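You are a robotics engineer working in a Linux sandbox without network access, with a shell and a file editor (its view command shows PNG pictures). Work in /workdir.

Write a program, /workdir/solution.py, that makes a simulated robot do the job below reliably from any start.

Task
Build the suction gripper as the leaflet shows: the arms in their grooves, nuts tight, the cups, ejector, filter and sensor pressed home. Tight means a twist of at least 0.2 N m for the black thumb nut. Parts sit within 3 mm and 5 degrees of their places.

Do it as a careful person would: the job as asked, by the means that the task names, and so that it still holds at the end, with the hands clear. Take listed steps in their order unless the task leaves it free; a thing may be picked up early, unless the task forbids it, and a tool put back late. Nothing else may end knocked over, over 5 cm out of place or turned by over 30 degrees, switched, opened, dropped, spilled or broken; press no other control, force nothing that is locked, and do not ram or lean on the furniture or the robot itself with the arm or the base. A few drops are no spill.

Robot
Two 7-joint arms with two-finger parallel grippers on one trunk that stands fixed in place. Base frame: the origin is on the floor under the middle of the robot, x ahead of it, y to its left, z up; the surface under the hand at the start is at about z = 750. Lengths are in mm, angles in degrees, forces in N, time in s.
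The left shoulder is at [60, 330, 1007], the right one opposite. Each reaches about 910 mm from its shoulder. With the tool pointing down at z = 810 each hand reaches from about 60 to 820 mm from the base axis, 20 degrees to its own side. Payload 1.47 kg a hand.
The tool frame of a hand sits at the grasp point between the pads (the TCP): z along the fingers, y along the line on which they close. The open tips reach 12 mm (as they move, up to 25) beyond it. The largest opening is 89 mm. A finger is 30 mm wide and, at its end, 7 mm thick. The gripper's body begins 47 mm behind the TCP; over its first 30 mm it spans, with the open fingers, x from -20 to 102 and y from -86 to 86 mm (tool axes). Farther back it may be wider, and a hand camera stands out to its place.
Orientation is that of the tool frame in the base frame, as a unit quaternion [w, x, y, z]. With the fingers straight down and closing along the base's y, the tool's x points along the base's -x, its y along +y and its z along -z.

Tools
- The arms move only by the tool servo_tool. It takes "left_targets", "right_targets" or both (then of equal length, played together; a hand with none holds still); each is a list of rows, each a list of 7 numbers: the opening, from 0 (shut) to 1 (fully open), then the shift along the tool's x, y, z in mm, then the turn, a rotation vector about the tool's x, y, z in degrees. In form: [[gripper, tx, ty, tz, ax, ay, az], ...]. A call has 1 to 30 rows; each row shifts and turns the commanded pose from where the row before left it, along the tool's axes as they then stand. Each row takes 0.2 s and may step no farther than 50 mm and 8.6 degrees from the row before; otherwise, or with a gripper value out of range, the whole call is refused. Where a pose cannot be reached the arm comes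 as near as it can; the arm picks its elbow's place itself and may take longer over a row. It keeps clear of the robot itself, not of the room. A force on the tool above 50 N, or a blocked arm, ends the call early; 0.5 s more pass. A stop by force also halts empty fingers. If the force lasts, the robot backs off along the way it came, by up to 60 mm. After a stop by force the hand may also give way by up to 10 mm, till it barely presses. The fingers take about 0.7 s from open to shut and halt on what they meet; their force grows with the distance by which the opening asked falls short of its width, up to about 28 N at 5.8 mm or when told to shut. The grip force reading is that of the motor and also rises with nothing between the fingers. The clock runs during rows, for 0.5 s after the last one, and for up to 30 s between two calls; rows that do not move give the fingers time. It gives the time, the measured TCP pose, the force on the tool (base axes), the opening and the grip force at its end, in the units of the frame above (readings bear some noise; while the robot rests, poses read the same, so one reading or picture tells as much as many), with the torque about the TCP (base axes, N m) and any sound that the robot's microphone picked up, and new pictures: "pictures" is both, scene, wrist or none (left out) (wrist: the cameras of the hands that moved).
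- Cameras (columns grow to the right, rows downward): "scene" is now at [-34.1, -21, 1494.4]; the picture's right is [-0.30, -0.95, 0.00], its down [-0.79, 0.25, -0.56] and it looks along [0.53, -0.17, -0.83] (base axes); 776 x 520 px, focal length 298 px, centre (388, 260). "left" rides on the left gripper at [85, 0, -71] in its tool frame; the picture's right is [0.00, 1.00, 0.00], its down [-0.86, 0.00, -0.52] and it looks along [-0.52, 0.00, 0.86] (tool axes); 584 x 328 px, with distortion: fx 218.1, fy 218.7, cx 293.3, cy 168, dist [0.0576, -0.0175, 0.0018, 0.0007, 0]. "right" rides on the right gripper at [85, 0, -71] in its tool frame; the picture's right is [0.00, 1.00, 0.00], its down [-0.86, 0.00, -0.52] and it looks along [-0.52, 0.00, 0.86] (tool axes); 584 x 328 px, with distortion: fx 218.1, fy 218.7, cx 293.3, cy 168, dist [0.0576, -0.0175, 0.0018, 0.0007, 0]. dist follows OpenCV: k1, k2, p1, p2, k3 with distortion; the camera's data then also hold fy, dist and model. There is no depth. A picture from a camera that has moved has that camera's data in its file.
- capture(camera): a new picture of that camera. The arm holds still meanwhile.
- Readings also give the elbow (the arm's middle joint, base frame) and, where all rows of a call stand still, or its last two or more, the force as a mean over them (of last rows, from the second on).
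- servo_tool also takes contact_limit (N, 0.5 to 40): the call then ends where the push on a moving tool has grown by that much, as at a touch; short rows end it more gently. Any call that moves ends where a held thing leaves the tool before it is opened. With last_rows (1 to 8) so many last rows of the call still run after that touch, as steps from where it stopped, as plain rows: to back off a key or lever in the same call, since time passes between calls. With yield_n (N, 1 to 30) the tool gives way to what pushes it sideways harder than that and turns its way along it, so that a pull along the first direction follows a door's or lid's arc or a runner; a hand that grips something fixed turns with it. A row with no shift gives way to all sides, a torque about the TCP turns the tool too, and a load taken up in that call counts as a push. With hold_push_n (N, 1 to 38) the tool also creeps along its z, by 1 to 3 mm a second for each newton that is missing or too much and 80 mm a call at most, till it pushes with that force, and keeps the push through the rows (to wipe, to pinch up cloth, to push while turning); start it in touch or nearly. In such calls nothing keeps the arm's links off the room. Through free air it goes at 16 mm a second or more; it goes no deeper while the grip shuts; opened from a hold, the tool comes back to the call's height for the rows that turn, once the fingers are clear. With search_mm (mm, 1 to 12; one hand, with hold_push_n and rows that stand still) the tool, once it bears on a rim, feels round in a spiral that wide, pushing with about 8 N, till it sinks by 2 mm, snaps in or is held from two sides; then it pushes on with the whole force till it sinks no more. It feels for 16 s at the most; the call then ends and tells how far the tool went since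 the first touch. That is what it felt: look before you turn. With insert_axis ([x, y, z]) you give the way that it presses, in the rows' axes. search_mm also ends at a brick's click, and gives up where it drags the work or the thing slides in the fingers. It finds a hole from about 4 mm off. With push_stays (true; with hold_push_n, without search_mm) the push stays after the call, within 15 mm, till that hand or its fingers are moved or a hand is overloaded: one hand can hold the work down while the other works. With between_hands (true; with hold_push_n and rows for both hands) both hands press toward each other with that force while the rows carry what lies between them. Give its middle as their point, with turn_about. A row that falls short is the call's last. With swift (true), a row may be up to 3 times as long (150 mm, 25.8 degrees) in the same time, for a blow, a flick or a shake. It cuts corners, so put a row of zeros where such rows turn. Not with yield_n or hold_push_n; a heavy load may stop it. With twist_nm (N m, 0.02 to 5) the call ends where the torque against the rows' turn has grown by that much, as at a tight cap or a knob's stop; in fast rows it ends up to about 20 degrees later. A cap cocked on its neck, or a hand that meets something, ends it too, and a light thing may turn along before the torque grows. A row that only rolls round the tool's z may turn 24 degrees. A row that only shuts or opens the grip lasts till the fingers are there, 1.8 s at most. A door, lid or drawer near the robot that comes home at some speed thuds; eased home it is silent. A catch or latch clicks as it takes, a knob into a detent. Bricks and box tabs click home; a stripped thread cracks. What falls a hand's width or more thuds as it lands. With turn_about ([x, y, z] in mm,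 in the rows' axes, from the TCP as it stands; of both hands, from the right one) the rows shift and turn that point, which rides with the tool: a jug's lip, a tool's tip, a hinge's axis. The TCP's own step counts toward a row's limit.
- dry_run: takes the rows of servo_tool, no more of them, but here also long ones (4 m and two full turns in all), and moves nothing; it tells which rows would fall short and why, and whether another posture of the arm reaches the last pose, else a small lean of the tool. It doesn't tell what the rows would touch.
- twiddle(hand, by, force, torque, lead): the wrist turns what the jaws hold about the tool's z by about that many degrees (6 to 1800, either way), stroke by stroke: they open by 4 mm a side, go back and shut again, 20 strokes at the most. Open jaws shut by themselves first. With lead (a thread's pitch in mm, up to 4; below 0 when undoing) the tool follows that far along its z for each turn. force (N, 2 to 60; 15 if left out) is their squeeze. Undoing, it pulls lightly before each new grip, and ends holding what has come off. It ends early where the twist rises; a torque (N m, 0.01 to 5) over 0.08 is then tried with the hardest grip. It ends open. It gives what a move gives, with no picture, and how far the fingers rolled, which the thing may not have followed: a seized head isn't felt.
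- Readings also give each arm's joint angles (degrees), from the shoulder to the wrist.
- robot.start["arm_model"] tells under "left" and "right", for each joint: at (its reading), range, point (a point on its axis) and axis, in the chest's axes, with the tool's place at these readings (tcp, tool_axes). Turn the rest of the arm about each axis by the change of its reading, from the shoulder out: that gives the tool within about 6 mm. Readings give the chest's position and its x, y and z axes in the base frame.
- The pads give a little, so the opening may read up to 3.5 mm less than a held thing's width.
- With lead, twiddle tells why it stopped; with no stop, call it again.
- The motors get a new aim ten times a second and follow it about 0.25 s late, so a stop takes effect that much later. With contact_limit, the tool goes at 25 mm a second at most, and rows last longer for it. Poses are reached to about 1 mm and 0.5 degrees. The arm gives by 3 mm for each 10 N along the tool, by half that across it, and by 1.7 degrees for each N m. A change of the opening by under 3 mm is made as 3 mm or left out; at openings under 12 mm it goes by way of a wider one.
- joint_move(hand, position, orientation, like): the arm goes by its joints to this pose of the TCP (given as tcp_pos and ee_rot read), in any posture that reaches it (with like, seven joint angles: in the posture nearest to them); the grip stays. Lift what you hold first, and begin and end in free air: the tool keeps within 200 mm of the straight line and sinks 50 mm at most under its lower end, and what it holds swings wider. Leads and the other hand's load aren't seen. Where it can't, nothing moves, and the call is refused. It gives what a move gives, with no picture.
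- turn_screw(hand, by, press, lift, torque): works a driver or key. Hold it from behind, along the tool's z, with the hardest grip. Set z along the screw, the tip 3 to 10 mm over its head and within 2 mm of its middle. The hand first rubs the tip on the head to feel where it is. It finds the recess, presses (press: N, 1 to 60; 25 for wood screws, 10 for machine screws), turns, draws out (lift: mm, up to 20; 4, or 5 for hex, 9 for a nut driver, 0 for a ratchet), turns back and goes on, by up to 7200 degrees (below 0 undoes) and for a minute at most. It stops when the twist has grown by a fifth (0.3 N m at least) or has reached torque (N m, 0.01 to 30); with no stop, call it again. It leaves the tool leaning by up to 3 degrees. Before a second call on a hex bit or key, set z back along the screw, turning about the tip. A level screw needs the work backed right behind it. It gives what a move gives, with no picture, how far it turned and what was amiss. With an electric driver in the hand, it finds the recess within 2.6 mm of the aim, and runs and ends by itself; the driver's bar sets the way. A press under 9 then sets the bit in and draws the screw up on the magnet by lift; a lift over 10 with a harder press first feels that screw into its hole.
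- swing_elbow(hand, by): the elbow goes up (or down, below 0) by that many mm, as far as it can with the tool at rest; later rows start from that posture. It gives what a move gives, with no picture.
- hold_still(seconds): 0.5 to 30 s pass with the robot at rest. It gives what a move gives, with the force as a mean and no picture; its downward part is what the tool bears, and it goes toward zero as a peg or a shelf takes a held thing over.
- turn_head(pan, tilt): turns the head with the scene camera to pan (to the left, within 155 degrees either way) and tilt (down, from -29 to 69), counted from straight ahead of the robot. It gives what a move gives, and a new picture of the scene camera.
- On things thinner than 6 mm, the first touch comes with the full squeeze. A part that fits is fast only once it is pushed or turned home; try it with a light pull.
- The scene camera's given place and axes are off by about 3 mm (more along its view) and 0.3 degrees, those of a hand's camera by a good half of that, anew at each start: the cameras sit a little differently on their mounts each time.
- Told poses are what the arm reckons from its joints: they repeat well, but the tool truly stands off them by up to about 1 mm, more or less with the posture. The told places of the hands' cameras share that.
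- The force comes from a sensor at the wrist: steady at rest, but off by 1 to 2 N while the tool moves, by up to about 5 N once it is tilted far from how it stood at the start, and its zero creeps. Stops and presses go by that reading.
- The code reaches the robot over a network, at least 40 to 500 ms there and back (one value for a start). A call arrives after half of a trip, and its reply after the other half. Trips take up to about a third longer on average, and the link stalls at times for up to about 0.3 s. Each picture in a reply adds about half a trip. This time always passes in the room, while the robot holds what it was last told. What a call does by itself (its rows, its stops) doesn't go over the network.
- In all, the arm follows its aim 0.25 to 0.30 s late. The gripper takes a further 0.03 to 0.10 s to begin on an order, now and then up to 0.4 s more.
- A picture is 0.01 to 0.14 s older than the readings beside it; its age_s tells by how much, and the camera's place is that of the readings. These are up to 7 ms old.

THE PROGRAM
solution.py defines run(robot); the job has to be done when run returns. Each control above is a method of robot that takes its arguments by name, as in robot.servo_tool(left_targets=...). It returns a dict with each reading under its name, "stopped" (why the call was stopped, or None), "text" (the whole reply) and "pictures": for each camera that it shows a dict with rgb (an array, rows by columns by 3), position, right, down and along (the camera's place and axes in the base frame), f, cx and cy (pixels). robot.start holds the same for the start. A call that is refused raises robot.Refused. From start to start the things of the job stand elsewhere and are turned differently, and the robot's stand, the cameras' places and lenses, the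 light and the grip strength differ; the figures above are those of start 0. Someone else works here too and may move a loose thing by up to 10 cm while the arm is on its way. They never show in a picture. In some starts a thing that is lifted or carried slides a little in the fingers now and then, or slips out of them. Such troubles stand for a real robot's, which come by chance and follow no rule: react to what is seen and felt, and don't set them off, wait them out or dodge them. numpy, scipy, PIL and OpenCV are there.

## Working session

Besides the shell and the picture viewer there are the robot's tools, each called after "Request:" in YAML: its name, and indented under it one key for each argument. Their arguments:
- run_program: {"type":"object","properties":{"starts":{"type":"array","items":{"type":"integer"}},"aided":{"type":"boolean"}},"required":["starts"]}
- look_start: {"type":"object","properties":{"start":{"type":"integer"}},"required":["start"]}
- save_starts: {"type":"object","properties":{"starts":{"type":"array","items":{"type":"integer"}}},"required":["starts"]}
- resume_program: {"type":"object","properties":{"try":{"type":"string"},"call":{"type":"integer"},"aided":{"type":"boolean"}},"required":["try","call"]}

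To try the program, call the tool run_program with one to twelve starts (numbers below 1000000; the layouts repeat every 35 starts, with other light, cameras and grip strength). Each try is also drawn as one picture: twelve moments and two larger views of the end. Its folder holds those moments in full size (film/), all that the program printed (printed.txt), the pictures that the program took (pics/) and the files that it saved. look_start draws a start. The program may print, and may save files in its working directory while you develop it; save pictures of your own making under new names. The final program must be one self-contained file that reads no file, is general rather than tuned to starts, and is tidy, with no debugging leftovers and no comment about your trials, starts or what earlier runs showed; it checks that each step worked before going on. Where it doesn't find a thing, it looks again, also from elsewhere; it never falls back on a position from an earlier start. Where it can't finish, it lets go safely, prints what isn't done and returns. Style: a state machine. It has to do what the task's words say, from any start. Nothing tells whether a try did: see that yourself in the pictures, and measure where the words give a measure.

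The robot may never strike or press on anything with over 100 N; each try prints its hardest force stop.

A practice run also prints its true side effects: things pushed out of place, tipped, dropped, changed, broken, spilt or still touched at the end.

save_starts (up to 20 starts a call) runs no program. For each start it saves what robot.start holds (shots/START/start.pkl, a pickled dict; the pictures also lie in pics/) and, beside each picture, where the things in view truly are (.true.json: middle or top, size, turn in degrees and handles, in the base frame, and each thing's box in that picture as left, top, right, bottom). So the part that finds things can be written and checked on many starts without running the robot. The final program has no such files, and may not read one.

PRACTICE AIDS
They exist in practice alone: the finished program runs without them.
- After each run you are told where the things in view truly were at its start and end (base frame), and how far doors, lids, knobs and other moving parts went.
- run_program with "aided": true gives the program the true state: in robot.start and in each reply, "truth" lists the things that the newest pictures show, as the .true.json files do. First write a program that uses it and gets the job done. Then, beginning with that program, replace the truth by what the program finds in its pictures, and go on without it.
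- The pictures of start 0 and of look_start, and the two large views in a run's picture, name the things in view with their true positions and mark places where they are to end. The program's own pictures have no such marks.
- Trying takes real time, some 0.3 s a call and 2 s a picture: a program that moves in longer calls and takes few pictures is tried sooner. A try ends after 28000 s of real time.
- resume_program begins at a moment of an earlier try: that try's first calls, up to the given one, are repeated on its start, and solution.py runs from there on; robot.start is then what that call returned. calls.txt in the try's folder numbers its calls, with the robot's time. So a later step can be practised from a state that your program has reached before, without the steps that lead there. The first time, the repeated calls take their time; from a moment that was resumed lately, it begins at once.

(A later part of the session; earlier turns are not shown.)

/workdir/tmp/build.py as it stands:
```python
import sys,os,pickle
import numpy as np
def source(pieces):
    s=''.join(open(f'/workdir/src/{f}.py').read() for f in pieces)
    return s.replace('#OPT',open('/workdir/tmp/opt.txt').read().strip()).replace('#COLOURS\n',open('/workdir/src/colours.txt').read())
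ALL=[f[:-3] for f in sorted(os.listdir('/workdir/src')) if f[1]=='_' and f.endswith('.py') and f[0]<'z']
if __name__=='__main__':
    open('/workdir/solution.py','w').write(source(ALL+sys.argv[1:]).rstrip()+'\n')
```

```bash
cd /workdir; sed -n 1,330p src/f_plan.py
```

```text
# ---------------------------------------------------------------- planning

TIP = 25.0          # how far the fingers reach beyond the TCP when they hold a part
HOVER = 55.0        # from how far off a grasp is looked at
STOPOVER = 10.0     # the cost of setting a part down for a new grip


def thinned(points, spacing):
    return points[np.unique(np.round(points / spacing), axis=0, return_index=True)[1]]


@functools.lru_cache(maxsize=None)
def gripper_points(width):
    """Points on the fingertips, on the rest of the gripper, on the wrist, and in the middle of the pads' ends."""
    tips = jaws(width).skin(5.5)
    rest = np.r_[jaws(width).skin(12), PALM.skin(16)]
    wrist = grid((-100, -50, 0, 50, 100), (-30, 30), (-200, -250))
    pads = grid((-4, 4), (-width / 2, width / 2), [fingertip(width) - 6])
    return thinned(tips[tips[:, 2] > -15], 3), thinned(rest[rest[:, 2] < -8], 9), wrist, pads


def way_out(tool, ducks=False):
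    """The way along which a part slides out from between the pads: the steepest, or a flat one as the tool leans."""
    way = Z + 1.8 * unit(across(-tool.axis, Z)) if ducks else Z
    return unit(across(way, tool.rot[..., 1]))


class Room:
    """What the gripper has to keep clear of: with a margin or, snugly, with hardly any and brushing the cloth."""
    MARGINS = {False: (4, 10, 30), True: (2, 6, 26)}
    ducks = False

    def __init__(self, world, without, more=()):
        self.world, self.more = world, more
        self.reliefs = self.with_margins(lambda snug: world.relief(without, snug).plus(more))

    def overhangs(self):
        return Relief.level(0).plus([*self.world.overhangs(), *self.more]).widened(2)

    def with_margins(self, relief_for):
        return {snug: list(map(relief_for(snug).widened, margins)) for snug, margins in self.MARGINS.items()}

    def gaps(self, tools, width, snug, least, target=()):
        """How far the gripper is from things at each pose; it isn't worked out in full under least.
        The target counts for the fingertips alone, without a margin round it. The pads always keep off
        cloth, lest they pinch it."""
        reliefs = [self.reliefs[snug][0].plus(target), *self.reliefs[snug][1:], self.reliefs[False][0]]
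        gaps = np.full(len(tools), np.inf)
        for relief, points, spare in zip(reliefs, gripper_points(round(width)), (0, 3, 20, 0)):
            todo = np.flatnonzero(gaps >= least)
            for batch in np.array_split(todo, len(todo) // 400 + 1):
                gaps[batch] = np.minimum(gaps[batch], relief.gaps(tools[batch](points)).min(-1) - spare)
        return gaps

    def way_points(self, snug):
        """How far along the way out the gripper is checked, against which room, and whether snugly."""
        return (15, self, snug), (45, self, snug)

    def lets_out(self, points, ways):
        """For each way out, whether a part with these points can be taken along it."""
        return np.full(len(ways), self.overhangs.gaps(points + HOVER * Z).min() > 0)


class LowRoom(Room):
    """The room for a hand that ducks under the beam and the arms."""
    ducks = True

    def __init__(self, world, without):
        self.above = Room(world, without)
        self.reliefs = self.with_margins(lambda snug: world.vault(without, snug))

    def way_points(self, snug):
        return (15, self, snug), (35, self, snug), (HOVER, self.above, False)

    def lets_out(self, points, ways):
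        return np.min([room.reliefs[snug][0].gaps(thinned(points, 6) + off * ways[:, None]).min(-1)
                       for off, room, snug in self.way_points(True)], 0) > 0


@dataclass
class Hold:
    """A way for a hand to hold a part at some pose."""
    cost: float
    side: str
    tool: Pose
    grip: Pose              # the tool in the part's frame
    joints: np.ndarray
    opening: float
    ducks: bool

    @property
    def hover(self):
        return self.tool.shifted(HOVER * way_out(self.tool, self.ducks))


@dataclass
class Grips:
    """Poses of the tool in a part's frame, with their costs."""
    kind: Kind
    tools: Pose
    costs: np.ndarray
    span: float = None      # what the jaws open round, if not the part's width

    def __post_init__(self):
        self.span = self.kind.width if self.span is None else self.span
        self.shut = self.kind.squashed or self.span

    def spun(self, pose):
        """The poses that look like this one, as the part is alike all round or from both ends."""
        spins = np.arange(0, 360, 180 if self.kind.is_arm else 15)
        if not self.kind.is_arm and 50 < angle(pose.axis, Z) < 130:
            pose = tumbled(self.kind, guess_of(self.kind, pose))
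            spins = grid((0, 180), (0, -6, 6, -13, 13, -22, 22, -32, 32)).sum(1)
        return pose @ Pose(spin(2, spins))

    def holds(self, room, pose, least, sides=tuple(SHOULDER), bias=None):
        """For each side, the best hold with each grip on a part at this pose, as one Hold of arrays.
        least is the gap that the fingers should keep over things."""
        tools = Pose.stack([self.spun(pose)[:, None] @ self.tools])
        lean, roll = angle(tools.axis, -Z), abs(90 - angle(tools.rot[..., 1], Z))
        costs = np.where((lean < 61.5) & (roll < 36), (lean / 40) ** 2 + (roll / 15) ** 2, np.inf)
        costs += np.resize(self.costs, len(tools))
        todo = np.flatnonzero(np.isfinite(costs))
        _, samples, groups = np.unique(np.round(np.c_[tools.rot[todo].reshape(-1, 9) * 20, tools.pos[todo] / 50]),
                                       axis=0, return_index=True, return_inverse=True)
        reach = {side: np.full(len(tools), np.inf) for side in sides}
        for side in sides:
            nearer = tools[todo[samples]].shifted(5 * unit(SHOULDER[side] - pose.pos))
            reach[side][todo] = best_posture(side, nearer, HOVER)[1][groups.ravel()]
        todo = np.flatnonzero(np.isfinite(np.min(list(reach.values()), 0)))
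        openings = np.zeros(len(tools))
        tight, openings[todo] = self._tightness(room, pose, tools[todo], least)
        costs[todo] += tight
        found, count = {}, len(self.tools)
        for side in sides:
            own = np.where(np.isfinite(reach[side]), costs, np.inf) + (bias(side, tools) if bias else 0)
            best = (own + reach[side]).reshape(-1, count).argmin(0) * count + np.arange(count)
            joints, total, todo = np.zeros((count, 7)), own[best], np.isfinite(own[best])
            joints[todo], awkward = best_posture(side, tools[best[todo]], HOVER)
            total[todo] += awkward
            found[side] = Hold(total, side, tools[best], self.tools, joints, openings[best], room.ducks)
        return found

    def _tightness(self, room, pose, tools, least):
        """The cost of how near to things the gripper comes at each pose, and the opening to come with."""
        costs, openings = np.full(len(tools), np.inf), np.zeros(len(tools))
        target, out, floor = [(self.kind.solid, pose)], way_out(tools, room.ducks), least - 1.7
        shut = room.gaps(tools, self.shut, True, floor)
        shut[~room.lets_out(pose(self.kind.solid.skin(5)), out)] = -np.inf
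        for more, snug, dearer in (22, False, 0), (11, False, 2.5), (7, True, 7):
            opening = self.span and self.span + more
            todo = np.flatnonzero((shut >= floor) & (costs > dearer))
            gaps = np.minimum(shut[todo], room.gaps(tools[todo], opening, snug, floor, target))
            for off, there, snug_there in room.way_points(snug):
                swept = (room.ducks | (out[todo, 2] < 0.99)) & (gaps >= floor)
                on_way = tools[todo[swept]].shifted(off * out[todo[swept]])
                gaps[swept] = np.minimum(gaps[swept], there.gaps(on_way, opening, snug_there, floor, target))
            cost = dearer + 0.4 * np.maximum(least + 2.5 - gaps, 0) + 2.5 * np.maximum(least - gaps, 0)
            better = (gaps >= floor) & (cost < costs[todo])
            costs[todo[better]], openings[todo[better]] = cost[better], opening
        return costs, openings


def best_hold(holds, extra=None):
    """The cheapest of the holds, counting extra for each side and grip; None if there is none."""
    totals = {side: hold.cost + (extra[side] if extra else 0) for side, hold in holds.items()}
    side = min(totals, key=lambda side: totals[side].min())
    hold, i = holds[side], totals[side].argmin()
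    if np.isfinite(totals[side][i]):
        return Hold(totals[side][i], side, hold.tool[i], hold.grip[i], hold.joints[i], hold.opening[i], hold.ducks)


def pinch(kind, tool):
    """Shuts the pads on a part from a pose in its frame: gives the centred pose and what it costs to carry
    the part so, or None if the pads would have no sure hold."""
    skin = kind.solid.skin(1.5)
    points = tool.inverse()(skin)
    x, y, z = points.T
    inset = np.min([15 - abs(x), TIP - z, z - TIP + 36, FULL_OPENING / 2 - abs(y)], 0)
    crest = (skin[:, 2] <= 14) | (abs(skin[:, 1]) < 0.1) if kind.is_arm else abs(skin[:, 0]) < 0.1
    patches, reaches, depth = [], [], np.inf
    for side in y, -y:
        reaches.append(min(side[inset > -3.5].max(initial=-99), kind.squashed / 2 or 99))
        touching = crest & (inset > 2) & (side > reaches[-1] - (0.4 if kind.is_arm else 1))
        patches.append(points[touching][:, ::2])
        depth = min(depth, inset[touching].max(initial=0))
    if not depth or sum(reaches) > kind.width + 8 or ((z < -40) & (abs(y) < 60) & (x > -45) & (x < 115)).any():
        return None
    centres = np.array([patch.mean(0) for patch in patches])
    skew = norm(centres[0] - centres[1]) / sum(reaches)
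    if not 0 <= skew < 0.5:
        return None
    centre, shift = centres.mean(0), (reaches[0] - reaches[1]) / 2
    extent = min(3.5 * norm(patch.std(0)) for patch in patches)
    lever = norm(tool.inverse()(kind.solid.middle) - vec(centre[0], shift, centre[1]))
    cost = 10 / (2 + extent) + 8 / depth + (lever / 30) ** 2 + (centre[0] / 10) ** 2 + 6 * skew
    return tool @ Pose(pos=shift * Y), cost


def squeezed(kind, pose, width):
    """A part's pose in the tool's frame once the pads have shut to this width: an arm's bar rolls toward lying flat."""
    if not kind.is_arm or abs(pose.rot[1, 0]) > 0.5:
        return pose
    askew = 45 - (np.degrees(np.arctan2(pose.rot[1, 2], pose.rot[1, 1])) + 45) % 90
    rolled = pose @ Pose(pos=7 * Z) @ Pose(spin(0, -askew * np.linspace(0, 1, 20))) @ Pose(pos=-7 * Z)
    return rolled[abs(np.ptp(rolled(kind.solid.corners[0])[..., 1], axis=-1) - width).argmin()]


def aimed(rots, anchor, places):
    """Tool poses with each rotation that bring the anchor to each of the places (x, depth) on the pads."""
    spots = np.c_[places[:, 0], np.zeros(len(places)), TIP - places[:, 1]]
    return Pose.stack([Pose(rots, anchor)[:, None] @ Pose(pos=-spots)])


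@functools.lru_cache(maxsize=None)
def carrying_grips(kind):
    height = kind.tips + 6
    if kind.is_arm:
        lean, roll = grid(np.arange(-45, 46, 15), np.arange(-105, 106, 15)).T
        tools = [aimed(spin(0, roll) @ spin(1, 180 + lean), vec(x, 0, height), grid([0], np.arange(0, 16, 3)))
                 for x in (0, -25, 25, -50, 50)]
        yaw, lean = grid((-90, 90), np.arange(-105, 106, 15)).T
        tools.append(aimed(spin(2, yaw) @ spin(1, 180 + lean), vec(kind.reach, 0, 29),
                           grid(np.arange(-12, 13, 4), np.arange(-3, 16, 2))))
    else:
        places = grid(np.arange(-15, 16, 5), np.arange(-12, 22, 3))
        places[:, 1] += places[:, 0] / 5 % 3
        tools = [aimed(spin(1, 180 + np.arange(-165, 181, 15)), height * Z, places)]
    tools, costs = zip(*filter(None, (pinch(kind, tool) for tool in Pose.stack(tools))))
    return Grips(kind, Pose.stack(tools), np.array(costs))


def endwise_grips(kind):
    """Grips on both ends of a part that lies."""
    leans, places = np.arange(-60, 61, 15), grid(np.arange(-10, 11, 5), (4, 6, 9))
    rots = np.concatenate([spin(2, leans) @ np.array([sign * Y, sign * Z, X]).T for sign in (1, -1)])
    costs = np.tile((places[:, 0] / 6) ** 2 + 12 / places[:, 1], len(rots))
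    return Grips(kind, aimed(rots, kind.solid.middle, places), costs, span=kind.solid.high[2])


def turning_grips():
    """Grips with the tool's axis on a nut's."""
    leans = vec(0, -1.5, 1.5, -3, 3, -5, 5)
    return Grips(NUT, aimed(spin(1, 180 + leans), 13 * Z, grid([0], [8])), leans ** 2)


def seating_grips(kind):
    """Grips on a cup that stands on its nipple."""
    leans = np.arange(-18, 19, 3)
    return Grips(kind, aimed(spin(1, 180 + leans), kind.solid.high[2] * Z, grid([0], [kind.solid.high[2] - kind.tips])),
                 (leans / 6) ** 2)


def pressing_grips(kind):
    """Poses of the shut fingertips a little above a fitting."""
    leans = np.arange(-24, 25, 6)
    return Grips(kind, aimed(spin(1, 180 + leans), kind.solid.high[2] * Z, grid([0], [-9])), (leans / 8) ** 2, span=0)


def mounting_cost(kind, grips):
    """How ill the grips suit putting a part into its slot."""
    tips = grips(TIP * Z)[..., 2]
    off = grips.inverse()((kind.tips + 6) * Z)
    return ((angle(grips.axis, -Z) / kind.lean) ** 2 + ((90 - angle(grips.rot[..., 1], Z)) / 6) ** 2
            + ((tips - kind.tips) / 6) ** 2 + (off[..., 0] / 12) ** 2 + (off[..., 1] / 6) ** 2)


@dataclass(eq=False)
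class Stop:
    """A place to let a part go: a slot, or a free spot where it then comes to rest."""
    pose: Pose
    rest: Pose
    slot: Slot = None
    cost: float = 0.0       # of all that remains to be done from there


class Route:
    """The cheapest way to get a part into a slot, with stops for new grips where they pay; or, if it has to wait,
    to put it aside for that. Further stops are only weighed while the way is dear without them."""

    def __init__(self, world, part, waits, bias):
        self.world, self.part, self.waits, self.bias = world, part, waits, bias
        self.slot = next(other for other in world.slots if other.kind is part.kind and not other.part)
        self.grips = carrying_grips(part.kind)
        self.room = Room(world, [part])
        self.stops, self.stages, self.leads_on = [], 0, True
        # For each side and grip, the cost from this grasp on, and from a later one on.
        self.onward = {side: np.full(len(self.grips.tools), np.inf) for side in SHOULDER}
        self.later = dict(self.onward)

    def free_spot(self):
        """A place on the bare table before the board with room round it."""
        relief, table = self.world.relief([self.part]), self.world.board.pos[2] - BOARD_THICKNESS
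        spots = grid(np.arange(320, 471, 10), np.arange(-350, 351, 10), [table])
        size = norm(self.part.kind.solid.high - self.part.kind.solid.low) / 2
        worth = -0.1 * norm(spots - vec(420, -300 if self.waits else 0, table))
        for over, margin, weight in (1, 15, 4), (BOARD_THICKNESS + 1, 70, 1):
            room = cv2.distanceTransform((relief.heights < table + over).view(np.uint8), cv2.DIST_L2, 5) * Relief.CELL
            worth += weight * np.minimum(room.ravel()[relief.cells(spots)], size + margin)
        return spots[worth.argmax()]

    def rests(self, upright):
        """Yields, for each way to leave the part standing or lying, the stops that end in it."""
        kind, world, spot = self.part.kind, self.world, self.free_spot()

        def resting(yaw, tilt, drop=0):
            pose = tumbled(kind, np.r_[spot, yaw, (0, tilt) if kind.is_arm else (tilt, 0)])
            return pose.shifted((spot[2] + drop - pose(kind.solid.skin(1.5))[:, 2].min()) * Z)

        if upright and kind in FITTINGS:
            taken = [other.pose.pos for other in world.parts]
            for socket in world.sockets:
                if norm(taken - world.seat(socket).pos).min() > 25:
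                    yield [Stop(world.seat(socket), world.seat(socket), socket)]
        elif upright:
            for yaw in (0, 90) if kind.is_arm else (0,):
                yield [Stop(resting(yaw, tilt, abs(tilt) / 8), resting(yaw, 0), cost=(tilt / 15) ** 2)
                       for tilt in ((0, -12, 12, -24, 24) if kind.is_arm else (0,))]
        else:
            tilt = max(rest for rest in kind.rests if rest < 180)
            for yaw in range(0, 360, 45) if kind.is_arm else range(30, 360, 60):
                yield [Stop(resting(yaw, tilt + more), resting(yaw, tilt), cost=abs(more) / 6)
                       for more in ((0, -15) if kind.is_arm else (0, 12))]

    def deepen(self):
        """Weighs the next stops: the slot itself, then standing rests, then lying ones."""
        self.stages += 1
        seat = self.world.seat(self.slot)
```

```bash
cd /workdir; sed -n 331,500p src/f_plan.py
```

```text
        stops = [Stop(seat, seat, self.slot)] if self.stages == 1 else []
        for group in self.rests(self.stages == 2) if self.stages > 1 else ():
            again = best_hold(self.grips.holds(self.room, group[0].rest, 2.2), self.later)
            for stop in group if again else ():
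                stop.cost += STOPOVER + again.cost
                stops.append(stop)
        allowed = self.stages > 1 or not self.waits
        for stop in stops:
            for side, hold in self.placings(stop, self.grips.tools, 1).items():
                self.later[side] = np.minimum(self.later[side], hold.cost)
                if allowed:
                    self.onward[side] = np.minimum(self.onward[side], hold.cost)
        self.stops += stops * allowed

    def placings(self, stop, tools, least, sides=tuple(SHOULDER)):
        kind = self.part.kind
        costs = stop.cost + (mounting_cost(kind, tools) if stop.slot else np.zeros(len(tools)))
        return Grips(kind, tools, costs).holds(self.room, stop.pose, least, sides, self.bias)

    def enough(self, hold):
        return self.stages == 3 or hold and hold.cost < 6 + (STOPOVER + 5) * self.stages

    def pick(self):
        """The best hold on the part as it lies, from above if that can be done; None if there is none."""
        return self.pick_in(Room(self.world, [self.part])) or self.pick_in(LowRoom(self.world, [self.part]))

    def pick_in(self, room):
        """The best hold that this room allows. Failing that, one that only serves to lay the part elsewhere."""
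        kind = self.part.kind
        holds = self.grips.holds(room, self.part.pose, 2.2, bias=self.bias)
        while best_hold(holds) and not self.enough(best_hold(holds, self.onward)):
            self.deepen()
        hold = best_hold(holds, self.onward)
        self.leads_on = bool(hold)
        hold = hold or best_hold(holds)
        if not hold and not kind.is_arm:
            hold = best_hold(endwise_grips(kind).holds(room, self.part.pose, 2.2, bias=self.bias))
        return hold

    def place(self, side, grip):
        """The best stop for the part as a hand now holds it, and the hold there; None if there is none."""
        options = []
        while True:
            options += [(stop, best_hold(self.placings(stop, grip[None], 0, [side])))
                        for stop in self.stops[len(options):]]
            best = min((option for option in options if option[1]), key=lambda option: option[1].cost, default=None)
            if self.enough(best and best[1]):
                return best
            self.deepen()


def will_be_shadowed(world, part):
    """Whether the part will be hard to get at once those before it are mounted."""
    last = max(number for number, slot in enumerate(world.slots) if slot.kind is part.kind)
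    ghosts = [(slot.kind.solid, world.seat(slot)) for slot in world.slots[:last] if not slot.part]
    if min((norm(across(pose(solid.skin(5)) - part.middle, Z)).min() for solid, pose in ghosts), default=999) > 110:
        return False
    now, later = (best_hold(carrying_grips(part.kind).holds(Room(world, world.loose(), things), part.pose, 2.2))
                  for things in ([], ghosts))
    return not later or bool(now) and later.cost > now.cost + 5


def lies_on(upper, lower):
    def overhang(one, other):
        points = one.pose(one.kind.solid.skin(3))
        gaps = Relief.level(0).plus([other.thing]).gaps(points)
        return ((gaps > -1) & (gaps < 60)).sum()

    return norm(upper.middle - lower.middle) < 180 and overhang(upper, lower) > max(10, overhang(lower, upper))


def errands(world, slot):
    """Yields (part, whether it has to wait) for what may be taken next toward filling a slot, the most fitting first.
    Parts that are to be saved from being built over come before the wanted ones. What lies on one of either comes
    before it, and what lies beside it after it."""
    loose = sorted(world.loose(), key=lambda part: -part.middle[1])
    for part in loose:
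        part.stays_free = part.stays_free or not will_be_shadowed(world, part)
    threatened = [part for part in loose if not part.stays_free and part.kind is not slot.kind]
    wanted = sorted((part for part in loose if part.kind is slot.kind), key=lambda part: part.stays_free)
    for group in threatened, wanted:
        for part in group:
            for other in [other for other in loose if other is not part and lies_on(other, part)] + [part]:
                yield other, group is threatened or other not in wanted
        for part in group:
            distances = {other: norm(other.pose(other.kind.solid.skin(5)) - part.middle).min() for other in loose}
            for other in sorted(loose, key=distances.get):
                if other not in group and distances[other] < 90 and not other.put_aside:
                    yield other, True


class Pilot:
    """Takes the hands through free air; the idle one waits at its side."""
    LIFTS = grid((0, 60), (0,), (35, 70, 130, 200))

    def __init__(self, world, hands):
        self.world, self.hands = world, hands

    @staticmethod
    def outward(hand):
        return vec(1, 1 if hand.side == 'left' else -1, 1)

    def park(self, hand):
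        pose = Pose(spin(2, 180 + 40 * self.outward(hand)[1]) @ DOWN, vec(300, 560, 1080) * self.outward(hand))
        if norm(hand.pose.pos - pose.pos) > 20:
            self.fly(hand, pose, best_posture(hand.side, pose[None])[0][0])

    def travel(self, hand, goal, like, load=None):
        for other in self.hands.values():
            if other is not hand:
                self.park(other)
        self.fly(hand, goal, like, load)

    def lifted(self, hand, pose, like):
        """Postures with the tool above a pose, some of them drawn toward the shoulder."""
        back = unit(across(SHOULDER[hand.side] - pose.pos, Z))
        return list(postures_near(hand.side, pose.shifted(self.LIFTS[:, :1] * back + self.LIFTS[:, 2:] * Z), like))

    def fly(self, hand, goal, like, load=None):
        """Goes to goal by the cheapest of some ways over postures above its two ends and one high up."""
        end = postures_near(hand.side, goal[None], like)
        if not len(end):
            raise NoWay(f'the {hand.side} hand can not reach its aim')
        home = Pose(spin(2, 180) @ DOWN, vec(400, 220, 1100) * self.outward(hand))
        layers = [[hand.joints], self.lifted(hand, hand.pose, hand.joints),
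                  list(best_posture(hand.side, home[None])[0]), self.lifted(hand, goal, end[0]), list(end)]
        relief = self.world.relief([load])
        reliefs = relief.widened(4), relief.widened(24)
        points = thinned(np.vstack(gripper_points(round(hand.width))), 10)
        if load:
            points = np.r_[points, thinned((hand.pose.inverse() @ load.pose)(load.kind.solid.skin(5)), 7)]
        ways = [(0.0, layers[0])]
        for layer in layers[1:]:
            ways += [min(((cost + self.leg_cost(hand, way[-1], joints, points, reliefs, bool(load)), way + [joints])
                          for cost, way in ways), key=lambda pair: pair[0]) for joints in layer]
        cost, way = ways[-1]
        if not np.isfinite(cost):
            raise NoWay(f'the {hand.side} hand has no free way to its aim')
        for start, end in itertools.pairwise(way):
            for joints in np.linspace(start, end, 6 if self.strays(hand, start, end) else 2)[1:]:
                hand.swing(joints)

    @staticmethod
    def strays(hand, start, end):
        """Whether the tool would swing too wide or too low for a single move by the joints."""
        path = forward(hand.side, np.linspace(start, end, 20))[0].pos
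        line = path[-1] - path[0]
        along = np.clip(dot(path - path[0], line) / max(dot(line, line), 1), 0, 1)
        wide = norm(path - path[0] - along[:, None] * line).max() > 180
        return wide or path[:, 2].min() < path[(0, -1), 2].min() - 42

    def leg_cost(self, hand, start, end, points, reliefs, loaded):
        """The cost of a move by the joints: inf if it would touch things. A load is best carried low."""
        change = abs(end - start).max()
        tools = forward(hand.side, np.linspace(start, end, int(min(change, 60)) + 4))[0]
        points, risen = tools(points), np.maximum(np.diff(tools.pos[:, 2]), 0).sum()
        close, wide = (relief.gaps(points).min(-1) for relief in reliefs)
        if close.min() < min(10, close[0] - 1, close[-1] - 1):
            return np.inf
        steps = norm(np.diff(points[:, ::20], axis=0)).max(-1)
        crowded = np.clip(1 - wide[1:] / 30, 0, 1) @ steps
        return 1 + 20 * self.strays(hand, start, end) + change / 60 + crowded / 20 + loaded * risen / 30
```

```bash
cd /workdir; (time timeout 500 python tmp/mock.py 26 1 0.01) 2>&1 | tail -12; grep -c Traceback runs/mock_26/log.txt; grep PRINT runs/mock_26/log.txt | head -20
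```

```text
the left arm was stopped on its way: the held thing left the tool.
The gripper is built.
mock mounted 13 fast 12 calls [634] looks [151]

real	1m50.238s
user	2m52.950s
sys	0m0.970s
0
PRINT The left arm is in place. 
PRINT the left arm was stopped on its way: the held thing left the tool. 
PRINT The right arm is in place. 
PRINT The middle arm is in place. 
PRINT The left nut is in place. 
PRINT The right nut is in place. 
PRINT The middle nut is in place. 
PRINT The far cup of the left arm is in place. 
PRINT The near cup of the left arm is in place. 
PRINT The far cup of the right arm is in place. 
PRINT The near cup of the right arm is in place. 
PRINT The far cup of the middle arm is in place. 
PRINT The near cup of the middle arm is in place. 
PRINT The ejector is in place. 
PRINT The filter is in place. 
PRINT The sensor is in place. 
PRINT The gripper is built. 
```

```bash
cd /workdir; cat src/d_vision.py
```

```text
# ---------------------------------------------------------------- pictures

# How each material looks under balanced light, once lit and once shaded: share, then mean and spread of
# log brightness, log red/green and log blue/green, and how the last two change with the first. In hundredths.
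COLOURS = np.array([
#COLOURS
]).reshape(-1, 2, 9) / 100
DARK = 10.0
GLARE_SPREAD = np.float32(0.05)
EDGE_WORTH = 5.0
VARIED = (OTHER, STEEL, PAPER, CLOTH)


def colour_features(rgb):
    red, green, blue = np.moveaxis(np.log(rgb + np.float32(DARK)), -1, 0)
    return (red + green + blue) / 3, red - green, blue - green


def usual_rgb(material):
    bright, red, blue = np.moveaxis(COLOURS[material, 0, 1:4], -1, 0)
    return np.exp((bright - (red + blue) / 3)[..., None] + np.stack([red, 0 * red, blue], -1)) - DARK


def likeness(material, features, glare):
    """Log density of the pixels' colours for a material. A pixel that glares may be brighter, and has no sure hue."""
    best = np.full(glare.shape, -np.inf, np.float32)
    for row in COLOURS[material].astype(np.float32):
        (share,), mean, spread, slope = np.split(row, (1, 4, 7))
        bright = features[0] - mean[0]
        bright[glare] = np.maximum(bright[glare], 0)
        off = (bright / spread[0]) ** 2
        for i in (1, 2):
            hue = features[i] - mean[i] - slope[i - 1] * bright
            off += (hue / np.where(glare, max(spread[i], GLARE_SPREAD), spread[i])) ** 2
        peak = np.log(share / np.where(glare, 2 * GLARE_SPREAD ** 3, spread.prod())) - 2.76
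        best = np.maximum(best, peak - 5.5 * np.log1p(off / 8))
    return best


@functools.lru_cache(maxsize=None)
def straightening(lens, distortion, focal, size):
    fx, fy, cx, cy = lens
    return cv2.initUndistortRectifyMap(
        np.array([[fx, 0, cx], [0, fy, cy], [0, 0, 1]]), np.array(distortion), None,
        np.array([[focal, 0, cx], [0, focal, cy], [0, 0, 1]]), size, cv2.CV_32FC1)


@functools.lru_cache(maxsize=4)
def smoothed(view):
    return cv2.GaussianBlur(view.rgb.astype(np.float32), (0, 0), 0.6)


def crisp(rgb):
    """The picture with each pixel of a blurred edge given the colour of the edge's nearer side."""
    image = cv2.GaussianBlur(rgb.astype(np.float32), (0, 0), 0.6)
    across_x, across_y = cv2.Sobel(image, -1, 1, 0), cv2.Sobel(image, -1, 0, 1)
    way = np.arctan2(2 * dot(across_x, across_y), dot(across_x, across_x) - dot(across_y, across_y)) / 2
    pixels = np.moveaxis(np.indices(way.shape, np.float32)[::-1], 0, -1)
    one, other = (cv2.remap(image, pixels + reach * np.dstack([np.cos(way), np.sin(way)]), None, cv2.INTER_LINEAR,
                            borderMode=cv2.BORDER_REPLICATE) - image for reach in (1.5, -1.5))
    nearer = np.where((norm(one) < norm(other))[..., None], one, other)
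    return np.round(image + nearer * (dot(one, other) < 0)[..., None]).astype(np.uint8)


class View:
    """A hand camera's picture, freed of its distortion."""

    def __init__(self, hand, picture):
        left, _, right = np.linalg.svd(np.stack([picture['right'], picture['down'], picture['along']], 1))
        self.hand, self.width = hand, hand.width
        self.tool = Pose(left @ right, picture['position']) @ CAMERA_MOUNT.inverse()
        self.focal, self.centre = 1.05 * picture['f'], vec(picture['cx'], picture['cy']) - 0.5
        self.size = np.array(picture['rgb'].shape[1::-1])
        lens = (picture['f'], picture.get('fy', picture['f']), *self.centre)
        maps = straightening(lens, tuple(picture.get('dist', np.zeros(5))), self.focal, tuple(self.size.tolist()))
        self.rgb = cv2.remap(np.ascontiguousarray(picture['rgb']), *maps, cv2.INTER_CUBIC,
                             borderMode=cv2.BORDER_REPLICATE)
        self.crisp, self.gain = crisp(self.rgb), np.ones(3, np.float32)

    @property
    def camera(self):
        return self.tool @ self.hand.camera

    @property
    def smooth(self):
        return smoothed(self)

    def project(self, points):
        """Pixels and depths of points."""
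        camera = self.camera
        local = (points - camera.pos) @ camera.rot
        return self.focal * local[..., :2] / np.maximum(local[..., 2:], 5) + self.centre, local[..., 2]

    def rays(self, pixels):
        """The way from the camera through each pixel, for each mm of depth."""
        rot = self.camera.rot
        return (pixels - self.centre) / self.focal @ rot[:, :2].T + rot[:, 2]

    def frames(self, pixels, border=0):
        return ((pixels >= border) & (pixels <= self.size - 1 - border)).all(-1)

    def sample(self, image, pixels, how=cv2.INTER_LINEAR):
        return cv2.remap(image, pixels.astype(np.float32), None, how)

    def balance(self, things):
        """Sets the colour gains that give the table and the board their usual colours."""
        patch = Patch(self, things, step=6)
        ratio = np.log(usual_rgb(patch.material) / np.maximum(self.rgb[patch.window], 5))
        level, board, plain = ratio.mean(-1), patch.material == BOARD, np.isin(patch.material, (TABLE, BOARD))
        if board.sum() > 300:
            self.hand.tint = np.median((ratio - level[..., None])[board], 0)
        if plain.sum() > 100:
            self.gain = np.exp(np.percentile(level[plain], 40) + self.hand.tint).astype(np.float32)


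class Patch:
    """A part of a view, with the depth and the material that the known things give each of its pixels."""

    def __init__(self, view, things, around=None, step=1, jaws_hide=True):
        self.view, self.step = view, step
        self.low, high = np.zeros(2, int), view.size
        if around is not None:
            pixels, _ = view.project(around)
            self.low = np.clip(pixels.min(0), 0, view.size - 1).astype(int)
            high = np.clip(pixels.max(0) + 1, self.low + 1, view.size).astype(int)
        self.window = np.s_[self.low[1]:high[1]:step, self.low[0]:high[0]:step]
        self.pixels = np.stack(np.meshgrid(*[np.arange(a, b, step) for a, b in zip(self.low, high)]), -1)
        self.eye, self.rays = view.camera.pos, view.rays(self.pixels).astype(np.float32)
        self.depth = np.full(self.pixels.shape[:2], np.inf, np.float32)
        self.material = np.full(self.depth.shape, OTHER, np.uint8)
        for solid, pose in things + [(jaws(round(view.width)), view.tool)] * jaws_hide:
            self.paint(solid, pose)

    def paint(self, solid, pose):
        pixels, depths = self.view.project(pose(solid.corners))
        cells = (pixels - self.low) / self.step
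        cut = (depths.min(1) < 5)[:, None]
        size = self.depth.shape[::-1]
        lows = np.clip(np.where(cut, 0, cells.min(1)), 0, size).astype(int)
        highs = np.clip(np.where(cut, size, cells.max(1) + 1), 0, size).astype(int)
        for piece in np.flatnonzero((highs > lows).all(1) & (depths.max(1) > 5)):
            box = np.s_[lows[piece, 1]:highs[piece, 1], lows[piece, 0]:highs[piece, 0]]
            depth = solid.cast(pose, self.eye, self.rays[box].reshape(-1, 3), [piece])[0].reshape(self.depth[box].shape)
            self.material[box][depth < self.depth[box]] = solid.material[piece]
            self.depth[box] = np.minimum(depth, self.depth[box])

    def look_up(self, image, pixels):
        cells = np.clip(np.round((pixels - self.low) / self.step).astype(int), 0, np.array(image.shape[1::-1]) - 1)
        return image[cells[..., 1], cells[..., 0]]

    def clipped(self):
        """Which colours of the pale pixels are overexposed."""
        raw = self.view.crisp[self.window]
        return (raw > 248) & ((raw * self.view.gain).min(-1, keepdims=True) > 130)

    def features(self):
        rgb = self.view.crisp[self.window] * self.view.gain
        return colour_features(np.where(self.clipped, rgb.max(-1, keepdims=True), rgb))

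    def likeness(self):
        glare = self.clipped.any(-1)
        return np.array([likeness(material, self.features, glare) for material in range(len(COLOURS))])

    def nearest(self):
        """The least depth of the known things round each pixel."""
        return cv2.erode(np.minimum(self.depth, 1e4), np.ones((3, 3), np.uint8))

    def expected(self):
        """How well the known things in and next to each pixel, or else anything unknown, account for its colour."""
        best = self.likeness.max(0) - 3
        reach = np.ones((5, 5) if self.step == 1 else (3, 3), np.uint8)
        for material in np.unique(self.material):
            near = cv2.dilate((self.material == material).view(np.uint8), reach) > 0
            np.maximum(best, self.likeness[material], out=best, where=near)
        return best

    def evidence(self, material, shades=()):
        """How much better this material, also in deep shades, accounts for each pixel than the known things do."""
        bright, *hues = self.features
        shaded = [likeness(material, (bright + shade, *hues), self.clipped.any(-1)) - 1 for shade in shades]
        return np.maximum(np.max([self.likeness[material], *shaded], 0) - self.expected, -3)


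class Witness:
    """Tells how well a solid at given poses accounts for what a view shows round some place."""

    def __init__(self, view, things, solid, around, budget, shades):
        pixels, _ = view.project(around)
        outline = cv2.convexHull(np.clip(pixels, -view.size, 2 * view.size).astype(np.float32))
        step = int(np.clip(np.sqrt(cv2.contourArea(outline) / budget) + 0.5, 1, 6))
        patch = Patch(view, things, around, step)
        inside = np.zeros(patch.depth.shape, np.uint8)
        cv2.fillConvexPoly(inside, np.round((outline - patch.low) / step).astype(np.int32), 1)
        inside = inside > 0
        self.solid, self.eye, self.area = solid, patch.eye, step * step
        self.rays, self.nearest = patch.rays[inside], patch.nearest[inside] + 12
        evidence = {material: patch.evidence(material, shades)[inside] for material in set(solid.material)}
        self.evidence = np.repeat([evidence[material] for material in solid.material], 3, 0)
        number = np.where(inside, np.cumsum(inside).reshape(inside.shape) - 1, -1)
        pairs = np.c_[np.r_[number[1:].ravel(), number[:, 1:].ravel()],
                      np.r_[number[:-1].ravel(), number[:, :-1].ravel()]]
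        self.one, self.other = pairs[pairs.min(1) >= 0].T
        shade = np.log(view.smooth[patch.window][inside] + 2 * DARK)
        contrast = norm(shade[self.one] - shade[self.other])
        self.edges = (EDGE_WORTH / step * (contrast / (contrast + 0.06 * step ** 0.5) - 0.55)).astype(np.float32)

    def judge(self, poses):
        """The evidence of colours and edges summed over the pixels that the solid would show in, and the
        number of pixels that it would cover."""
        depth, faces = self.solid.cast(poses, self.eye, self.rays)
        covered, seen = np.isfinite(depth), depth < self.nearest
        colours = (self.evidence[faces, np.arange(len(self.rays))] * seen).sum(-1)
        faces = (faces + 1) * seen
        edges = (faces[..., self.one] != faces[..., self.other]) @ self.edges
        return (colours + edges) * self.area, covered.sum(-1) * self.area


def trace_edges(patch, solid, pose, reach):
    """Looks for the solid's edges up to reach pixels from where they should show. For each edge point that
    should show it gives the point, how its pixel moves across the edge with it, the offset found and a weight."""
    view, camera = patch.view, patch.view.camera
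    points, tangents = solid.edges(pose.inverse()(camera.pos))
    points, tangents = pose(points), tangents @ pose.rot.T
    pixels, depths = view.project(points)
    keep = view.frames(pixels, 4) & (depths > 20)
    points, tangents, pixels, depths = points[keep], tangents[keep], pixels[keep], depths[keep]
    normals = unit(view.project(points + 0.1 * tangents)[0] - pixels)[:, ::-1] * (1, -1)
    probes = pixels + vec(0, 0.7, -0.7)[:, None, None] * normals
    own, faces = solid.cast(pose, camera.pos, view.rays(probes.reshape(-1, 2)))
    own, material = own.reshape(3, -1), solid.material[faces.reshape(3, -1) // 3]
    material = np.where(np.isfinite(own), material, patch.look_up(patch.material, probes))
    own = np.minimum(own, 1e4)
    hidden = patch.look_up(patch.nearest, pixels + vec(0, 1.5, -1.5)[:, None, None] * normals).min(0) < depths - 5
    keep = ~hidden & (own[0] > depths - 2.3) & ((material[1] != material[2]) | (abs(own[1] - own[2]) > 4))
    if not keep.any():
        return np.zeros((0, 3)), np.zeros((0, 3)), np.zeros(0), np.zeros(0)
    points, pixels, depths, normals, sides = points[keep], pixels[keep], depths[keep], normals[keep], material[1:, keep]

    steps = np.arange(-reach - 0.5, reach + 0.6, 0.5)
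    profile = view.sample(view.smooth, pixels[:, None] + steps[:, None] * normals[:, None], cv2.INTER_CUBIC) * view.gain
    change, steps = profile[:, 2:] - profile[:, :-2], steps[1:-1]
    contrast = usual_rgb(sides[0]) - usual_rgb(sides[1])
    foreseen = (norm(contrast) > 70) & ~np.isin(sides, VARIED).any(0)
    strength = np.where(foreseen[:, None], dot(change, unit(contrast)[:, None]), norm(change))
    peak = np.clip((strength * np.exp(-0.5 * (steps / reach) ** 2)).argmax(1), 1, len(steps) - 2)
    before, top, after = (strength[np.arange(len(peak)), peak + k] for k in (-1, 0, 1))
    offsets = steps[peak] + 0.5 * np.clip(0.5 * (before - after) / np.minimum(before - 2 * top + after, -1e-6), -1, 1)
    weights = np.minimum(top / 30, 1) * ((top >= np.maximum(before, after) - 1) & (top > 7))
    slope = np.c_[view.focal * normals, -dot(pixels - view.centre, normals)] / depths[:, None]
    return points, slope @ camera.rot.T, offsets, weights


class Fit:
    """A rigid group of (solid, place) whose pose is to be fitted to the edges in some patches. spread is the doubt
    about it for each of six moves: shifts and turns in frame, by default along its axes. A carried group rides
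    with the tool."""

    def __init__(self, members, pose, spread, patches=(), frame=None, moves=np.eye(6), carried=False):
        self.members, self.patches, self.moves, self.carried = members, patches, moves, carried
        self.frame = pose if frame is None else frame
        self.local = self.frame.inverse() @ pose
        self.spread, self.moved = np.array(spread, float), np.zeros(6)
        self.matches, self.support = 0, 0.0     # the number and the share of its edge points that show

    def pose_after(self, moved):
        rows = moved @ self.moves
        return self.frame @ Pose(turn(rows[..., 3:]), rows[..., :3]) @ self.local

    @property
    def pose(self):
        return self.pose_after(self.moved)

    def lever(self, points, slopes, base):
        frame = base @ self.frame
        arms, slopes = frame.inverse()(points) - (self.moved @ self.moves)[:3], slopes @ frame.rot
        return np.c_[slopes, np.radians(np.cross(arms, slopes))] @ self.moves.T

    def solved(self, reaches=(4, 3, 2, 2)):
        fit_edges([self], reaches)
        return self


def fit_edges(fits, reaches, cameras=None):
    """Moves the fits, and those of the hands' cameras if given, till the edges meet those in the pictures."""
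    cameras = cameras or {}
    every = [*fits, *cameras.values()]
    columns = {fit: np.s_[6 * i:6 * i + 6] for i, fit in enumerate(every)}
    stiffness = np.concatenate([fit.spread for fit in every]) ** -2
    for reach in reaches:
        normal, pull = np.diag(stiffness), -stiffness * np.concatenate([fit.moved for fit in every])
        for fit in fits:
            found = [np.zeros(0, bool)]
            for patch, (solid, place) in itertools.product(fit.patches, fit.members):
                view = patch.view
                base = view.tool if fit.carried else Pose()
                points, slopes, offsets, weights = trace_edges(patch, solid, base @ fit.pose @ place, reach)
                found.append((weights > 0) & (abs(offsets) < 1))
                lever = np.zeros((len(points), len(pull)))
                lever[:, columns[fit]] = fit.lever(points, slopes, base)
                if view.hand in cameras:
                    lever[:, columns[cameras[view.hand]]] = -cameras[view.hand].lever(points, slopes, view.tool)
                weights = 2 * weights / (1 + (offsets / (0.2 * reach)) ** 2) / (1 + len(points) / 400)
                normal += lever.T @ (lever * weights[:, None])
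                pull += lever.T @ (weights * offsets)
            found = np.concatenate(found)
            fit.matches, fit.support = found.sum(), found.sum() / max(len(found), 20)
        step = np.linalg.solve(normal, pull)
        for fit in every:
            fit.moved += step[columns[fit]]
        for hand, fit in cameras.items():
            hand.camera = fit.pose
```

```bash
cd /workdir; for d in runs/020_start*; do echo $d $(grep '^END' $d/log.txt); done; grep -E '^[A-Z_]+  t=' runs/020_start708/log.txt | awk 'NR%12==0' | tail -22; tail -5 runs/020_start708/log.txt | cut -c1-200
```

```text
runs/020_start701 END t=1594 real=3423 cpu=134
runs/020_start706 END t=1651 real=3215 cpu=110
runs/020_start707 END t=1546 real=3265 cpu=128
runs/020_start708 END t=2056 real=6602 cpu=318
runs/020_start710 END t=1577 real=3370 cpu=131
runs/020_start713 END t=1835 real=3726 cpu=173
runs/020_start717 END t=1784 real=3567 cpu=144
runs/020_start720 END t=1948 real=3753 cpu=158
runs/020_start722 END t=1706 real=3485 cpu=126
runs/020_start724 END t=1493 real=3072 cpu=117
runs/020_start726 END t=1612 real=3346 cpu=143
runs/020_start727 END t=1798 real=3609 cpu=127
CHOOSE  t=133 real=326 cpu=46 call=62
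MOUNT  t=205 real=449 cpu=55 call=107
CARRY  t=287 real=589 cpu=74 call=149
FASTEN  t=350 real=711 cpu=79 call=197
CHOOSE  t=742 real=1520 cpu=85 call=266
APPROACH  t=971 real=2033 cpu=98 call=322
CHOOSE  t=1065 real=2230 cpu=105 call=379
GRASP  t=1146 real=2396 cpu=113 call=440
APPROACH  t=1220 real=2583 cpu=122 call=492
LET_GO  t=1290 real=3788 cpu=127 call=531
SEARCH  t=1403 real=5081 cpu=141 call=587
CHOOSE  t=1514 real=5411 cpu=168 call=638
SEARCH  t=1617 real=5667 cpu=190 call=689
CHOOSE  t=1773 real=6047 cpu=240 call=758
APPROACH  t=1886 real=6291 cpu=273 call=807
GRASP  t=2044 real=6585 cpu=318 call=860
    if t>OPT.get('sim_limit',3300) or time.time()-_t0>OPT.get('real_limit',6600): raise TimeoutError('debug limit')
                                                                                  ^^^^^^^^^^^^^^^^^^^^^^^^^^^^^^^^^
TimeoutError: debug limit

END t=2056 real=6602 cpu=318
```

```bash
cd /workdir; python tmp/build.py; python -m py_compile solution.py && echo ok; wc solution.py; awk 'length>120' solution.py | wc -l; grep -n -i -E "debug|open\(|pickle|truth|TODO|start [0-9]" solution.py; tail -4 solution.py; rm -rf src_022; cp -r src src_022; cp solution.py tmp/solution_022.py
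```

```text
ok
  2574  15601 129280 solution.py
0
462:        todo = np.flatnonzero(near & (costs > 2 + abs(style[0]) / 12 + 4 * (style[1] < 0)))
463:        if len(todo):
464:            found, cost = posture(side, tools[todo], style)
466:                raised, cost_raised = posture(side, tools[todo].shifted(rise * Z), style)
468:            better = cost < costs[todo]
469:            joints[todo[better]], costs[todo[better]] = found[better], cost[better]
1575:            todo = np.flatnonzero(gaps >= least)
1576:            for batch in np.array_split(todo, len(todo) // 400 + 1):
1648:        todo = np.flatnonzero(np.isfinite(costs))
1649:        _, samples, groups = np.unique(np.round(np.c_[tools.rot[todo].reshape(-1, 9) * 20, tools.pos[todo] / 50]),
1653:            nearer = tools[todo[samples]].shifted(5 * unit(SHOULDER[side] - pose.pos))
1654:            reach[side][todo] = best_posture(side, nearer, HOVER)[1][groups.ravel()]
1655:        todo = np.flatnonzero(np.isfinite(np.min(list(reach.values()), 0)))
1657:        tight, openings[todo] = self._tightness(room, pose, tools[todo], least)
1658:        costs[todo] += tight
1663:            joints, total, todo = np.zeros((count, 7)), own[best], np.isfinite(own[best])
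1664:            joints[todo], awkward = best_posture(side, tools[best[todo]], HOVER)
1665:            total[todo] += awkward
1677:            todo = np.flatnonzero((shut >= floor) & (costs > dearer))
1678:            gaps = np.minimum(shut[todo], room.gaps(tools[todo], opening, snug, floor, target))
1680:                swept = (room.ducks | (out[todo, 2] < 0.99)) & (gaps >= floor)
1681:                on_way = tools[todo[swept]].shifted(off * out[todo[swept]])
1684:            better = (gaps >= floor) & (cost < costs[todo])
1685:            costs[todo[better]], openings[todo[better]] = cost[better], opening


def run(robot):
    Job(robot).run()
```

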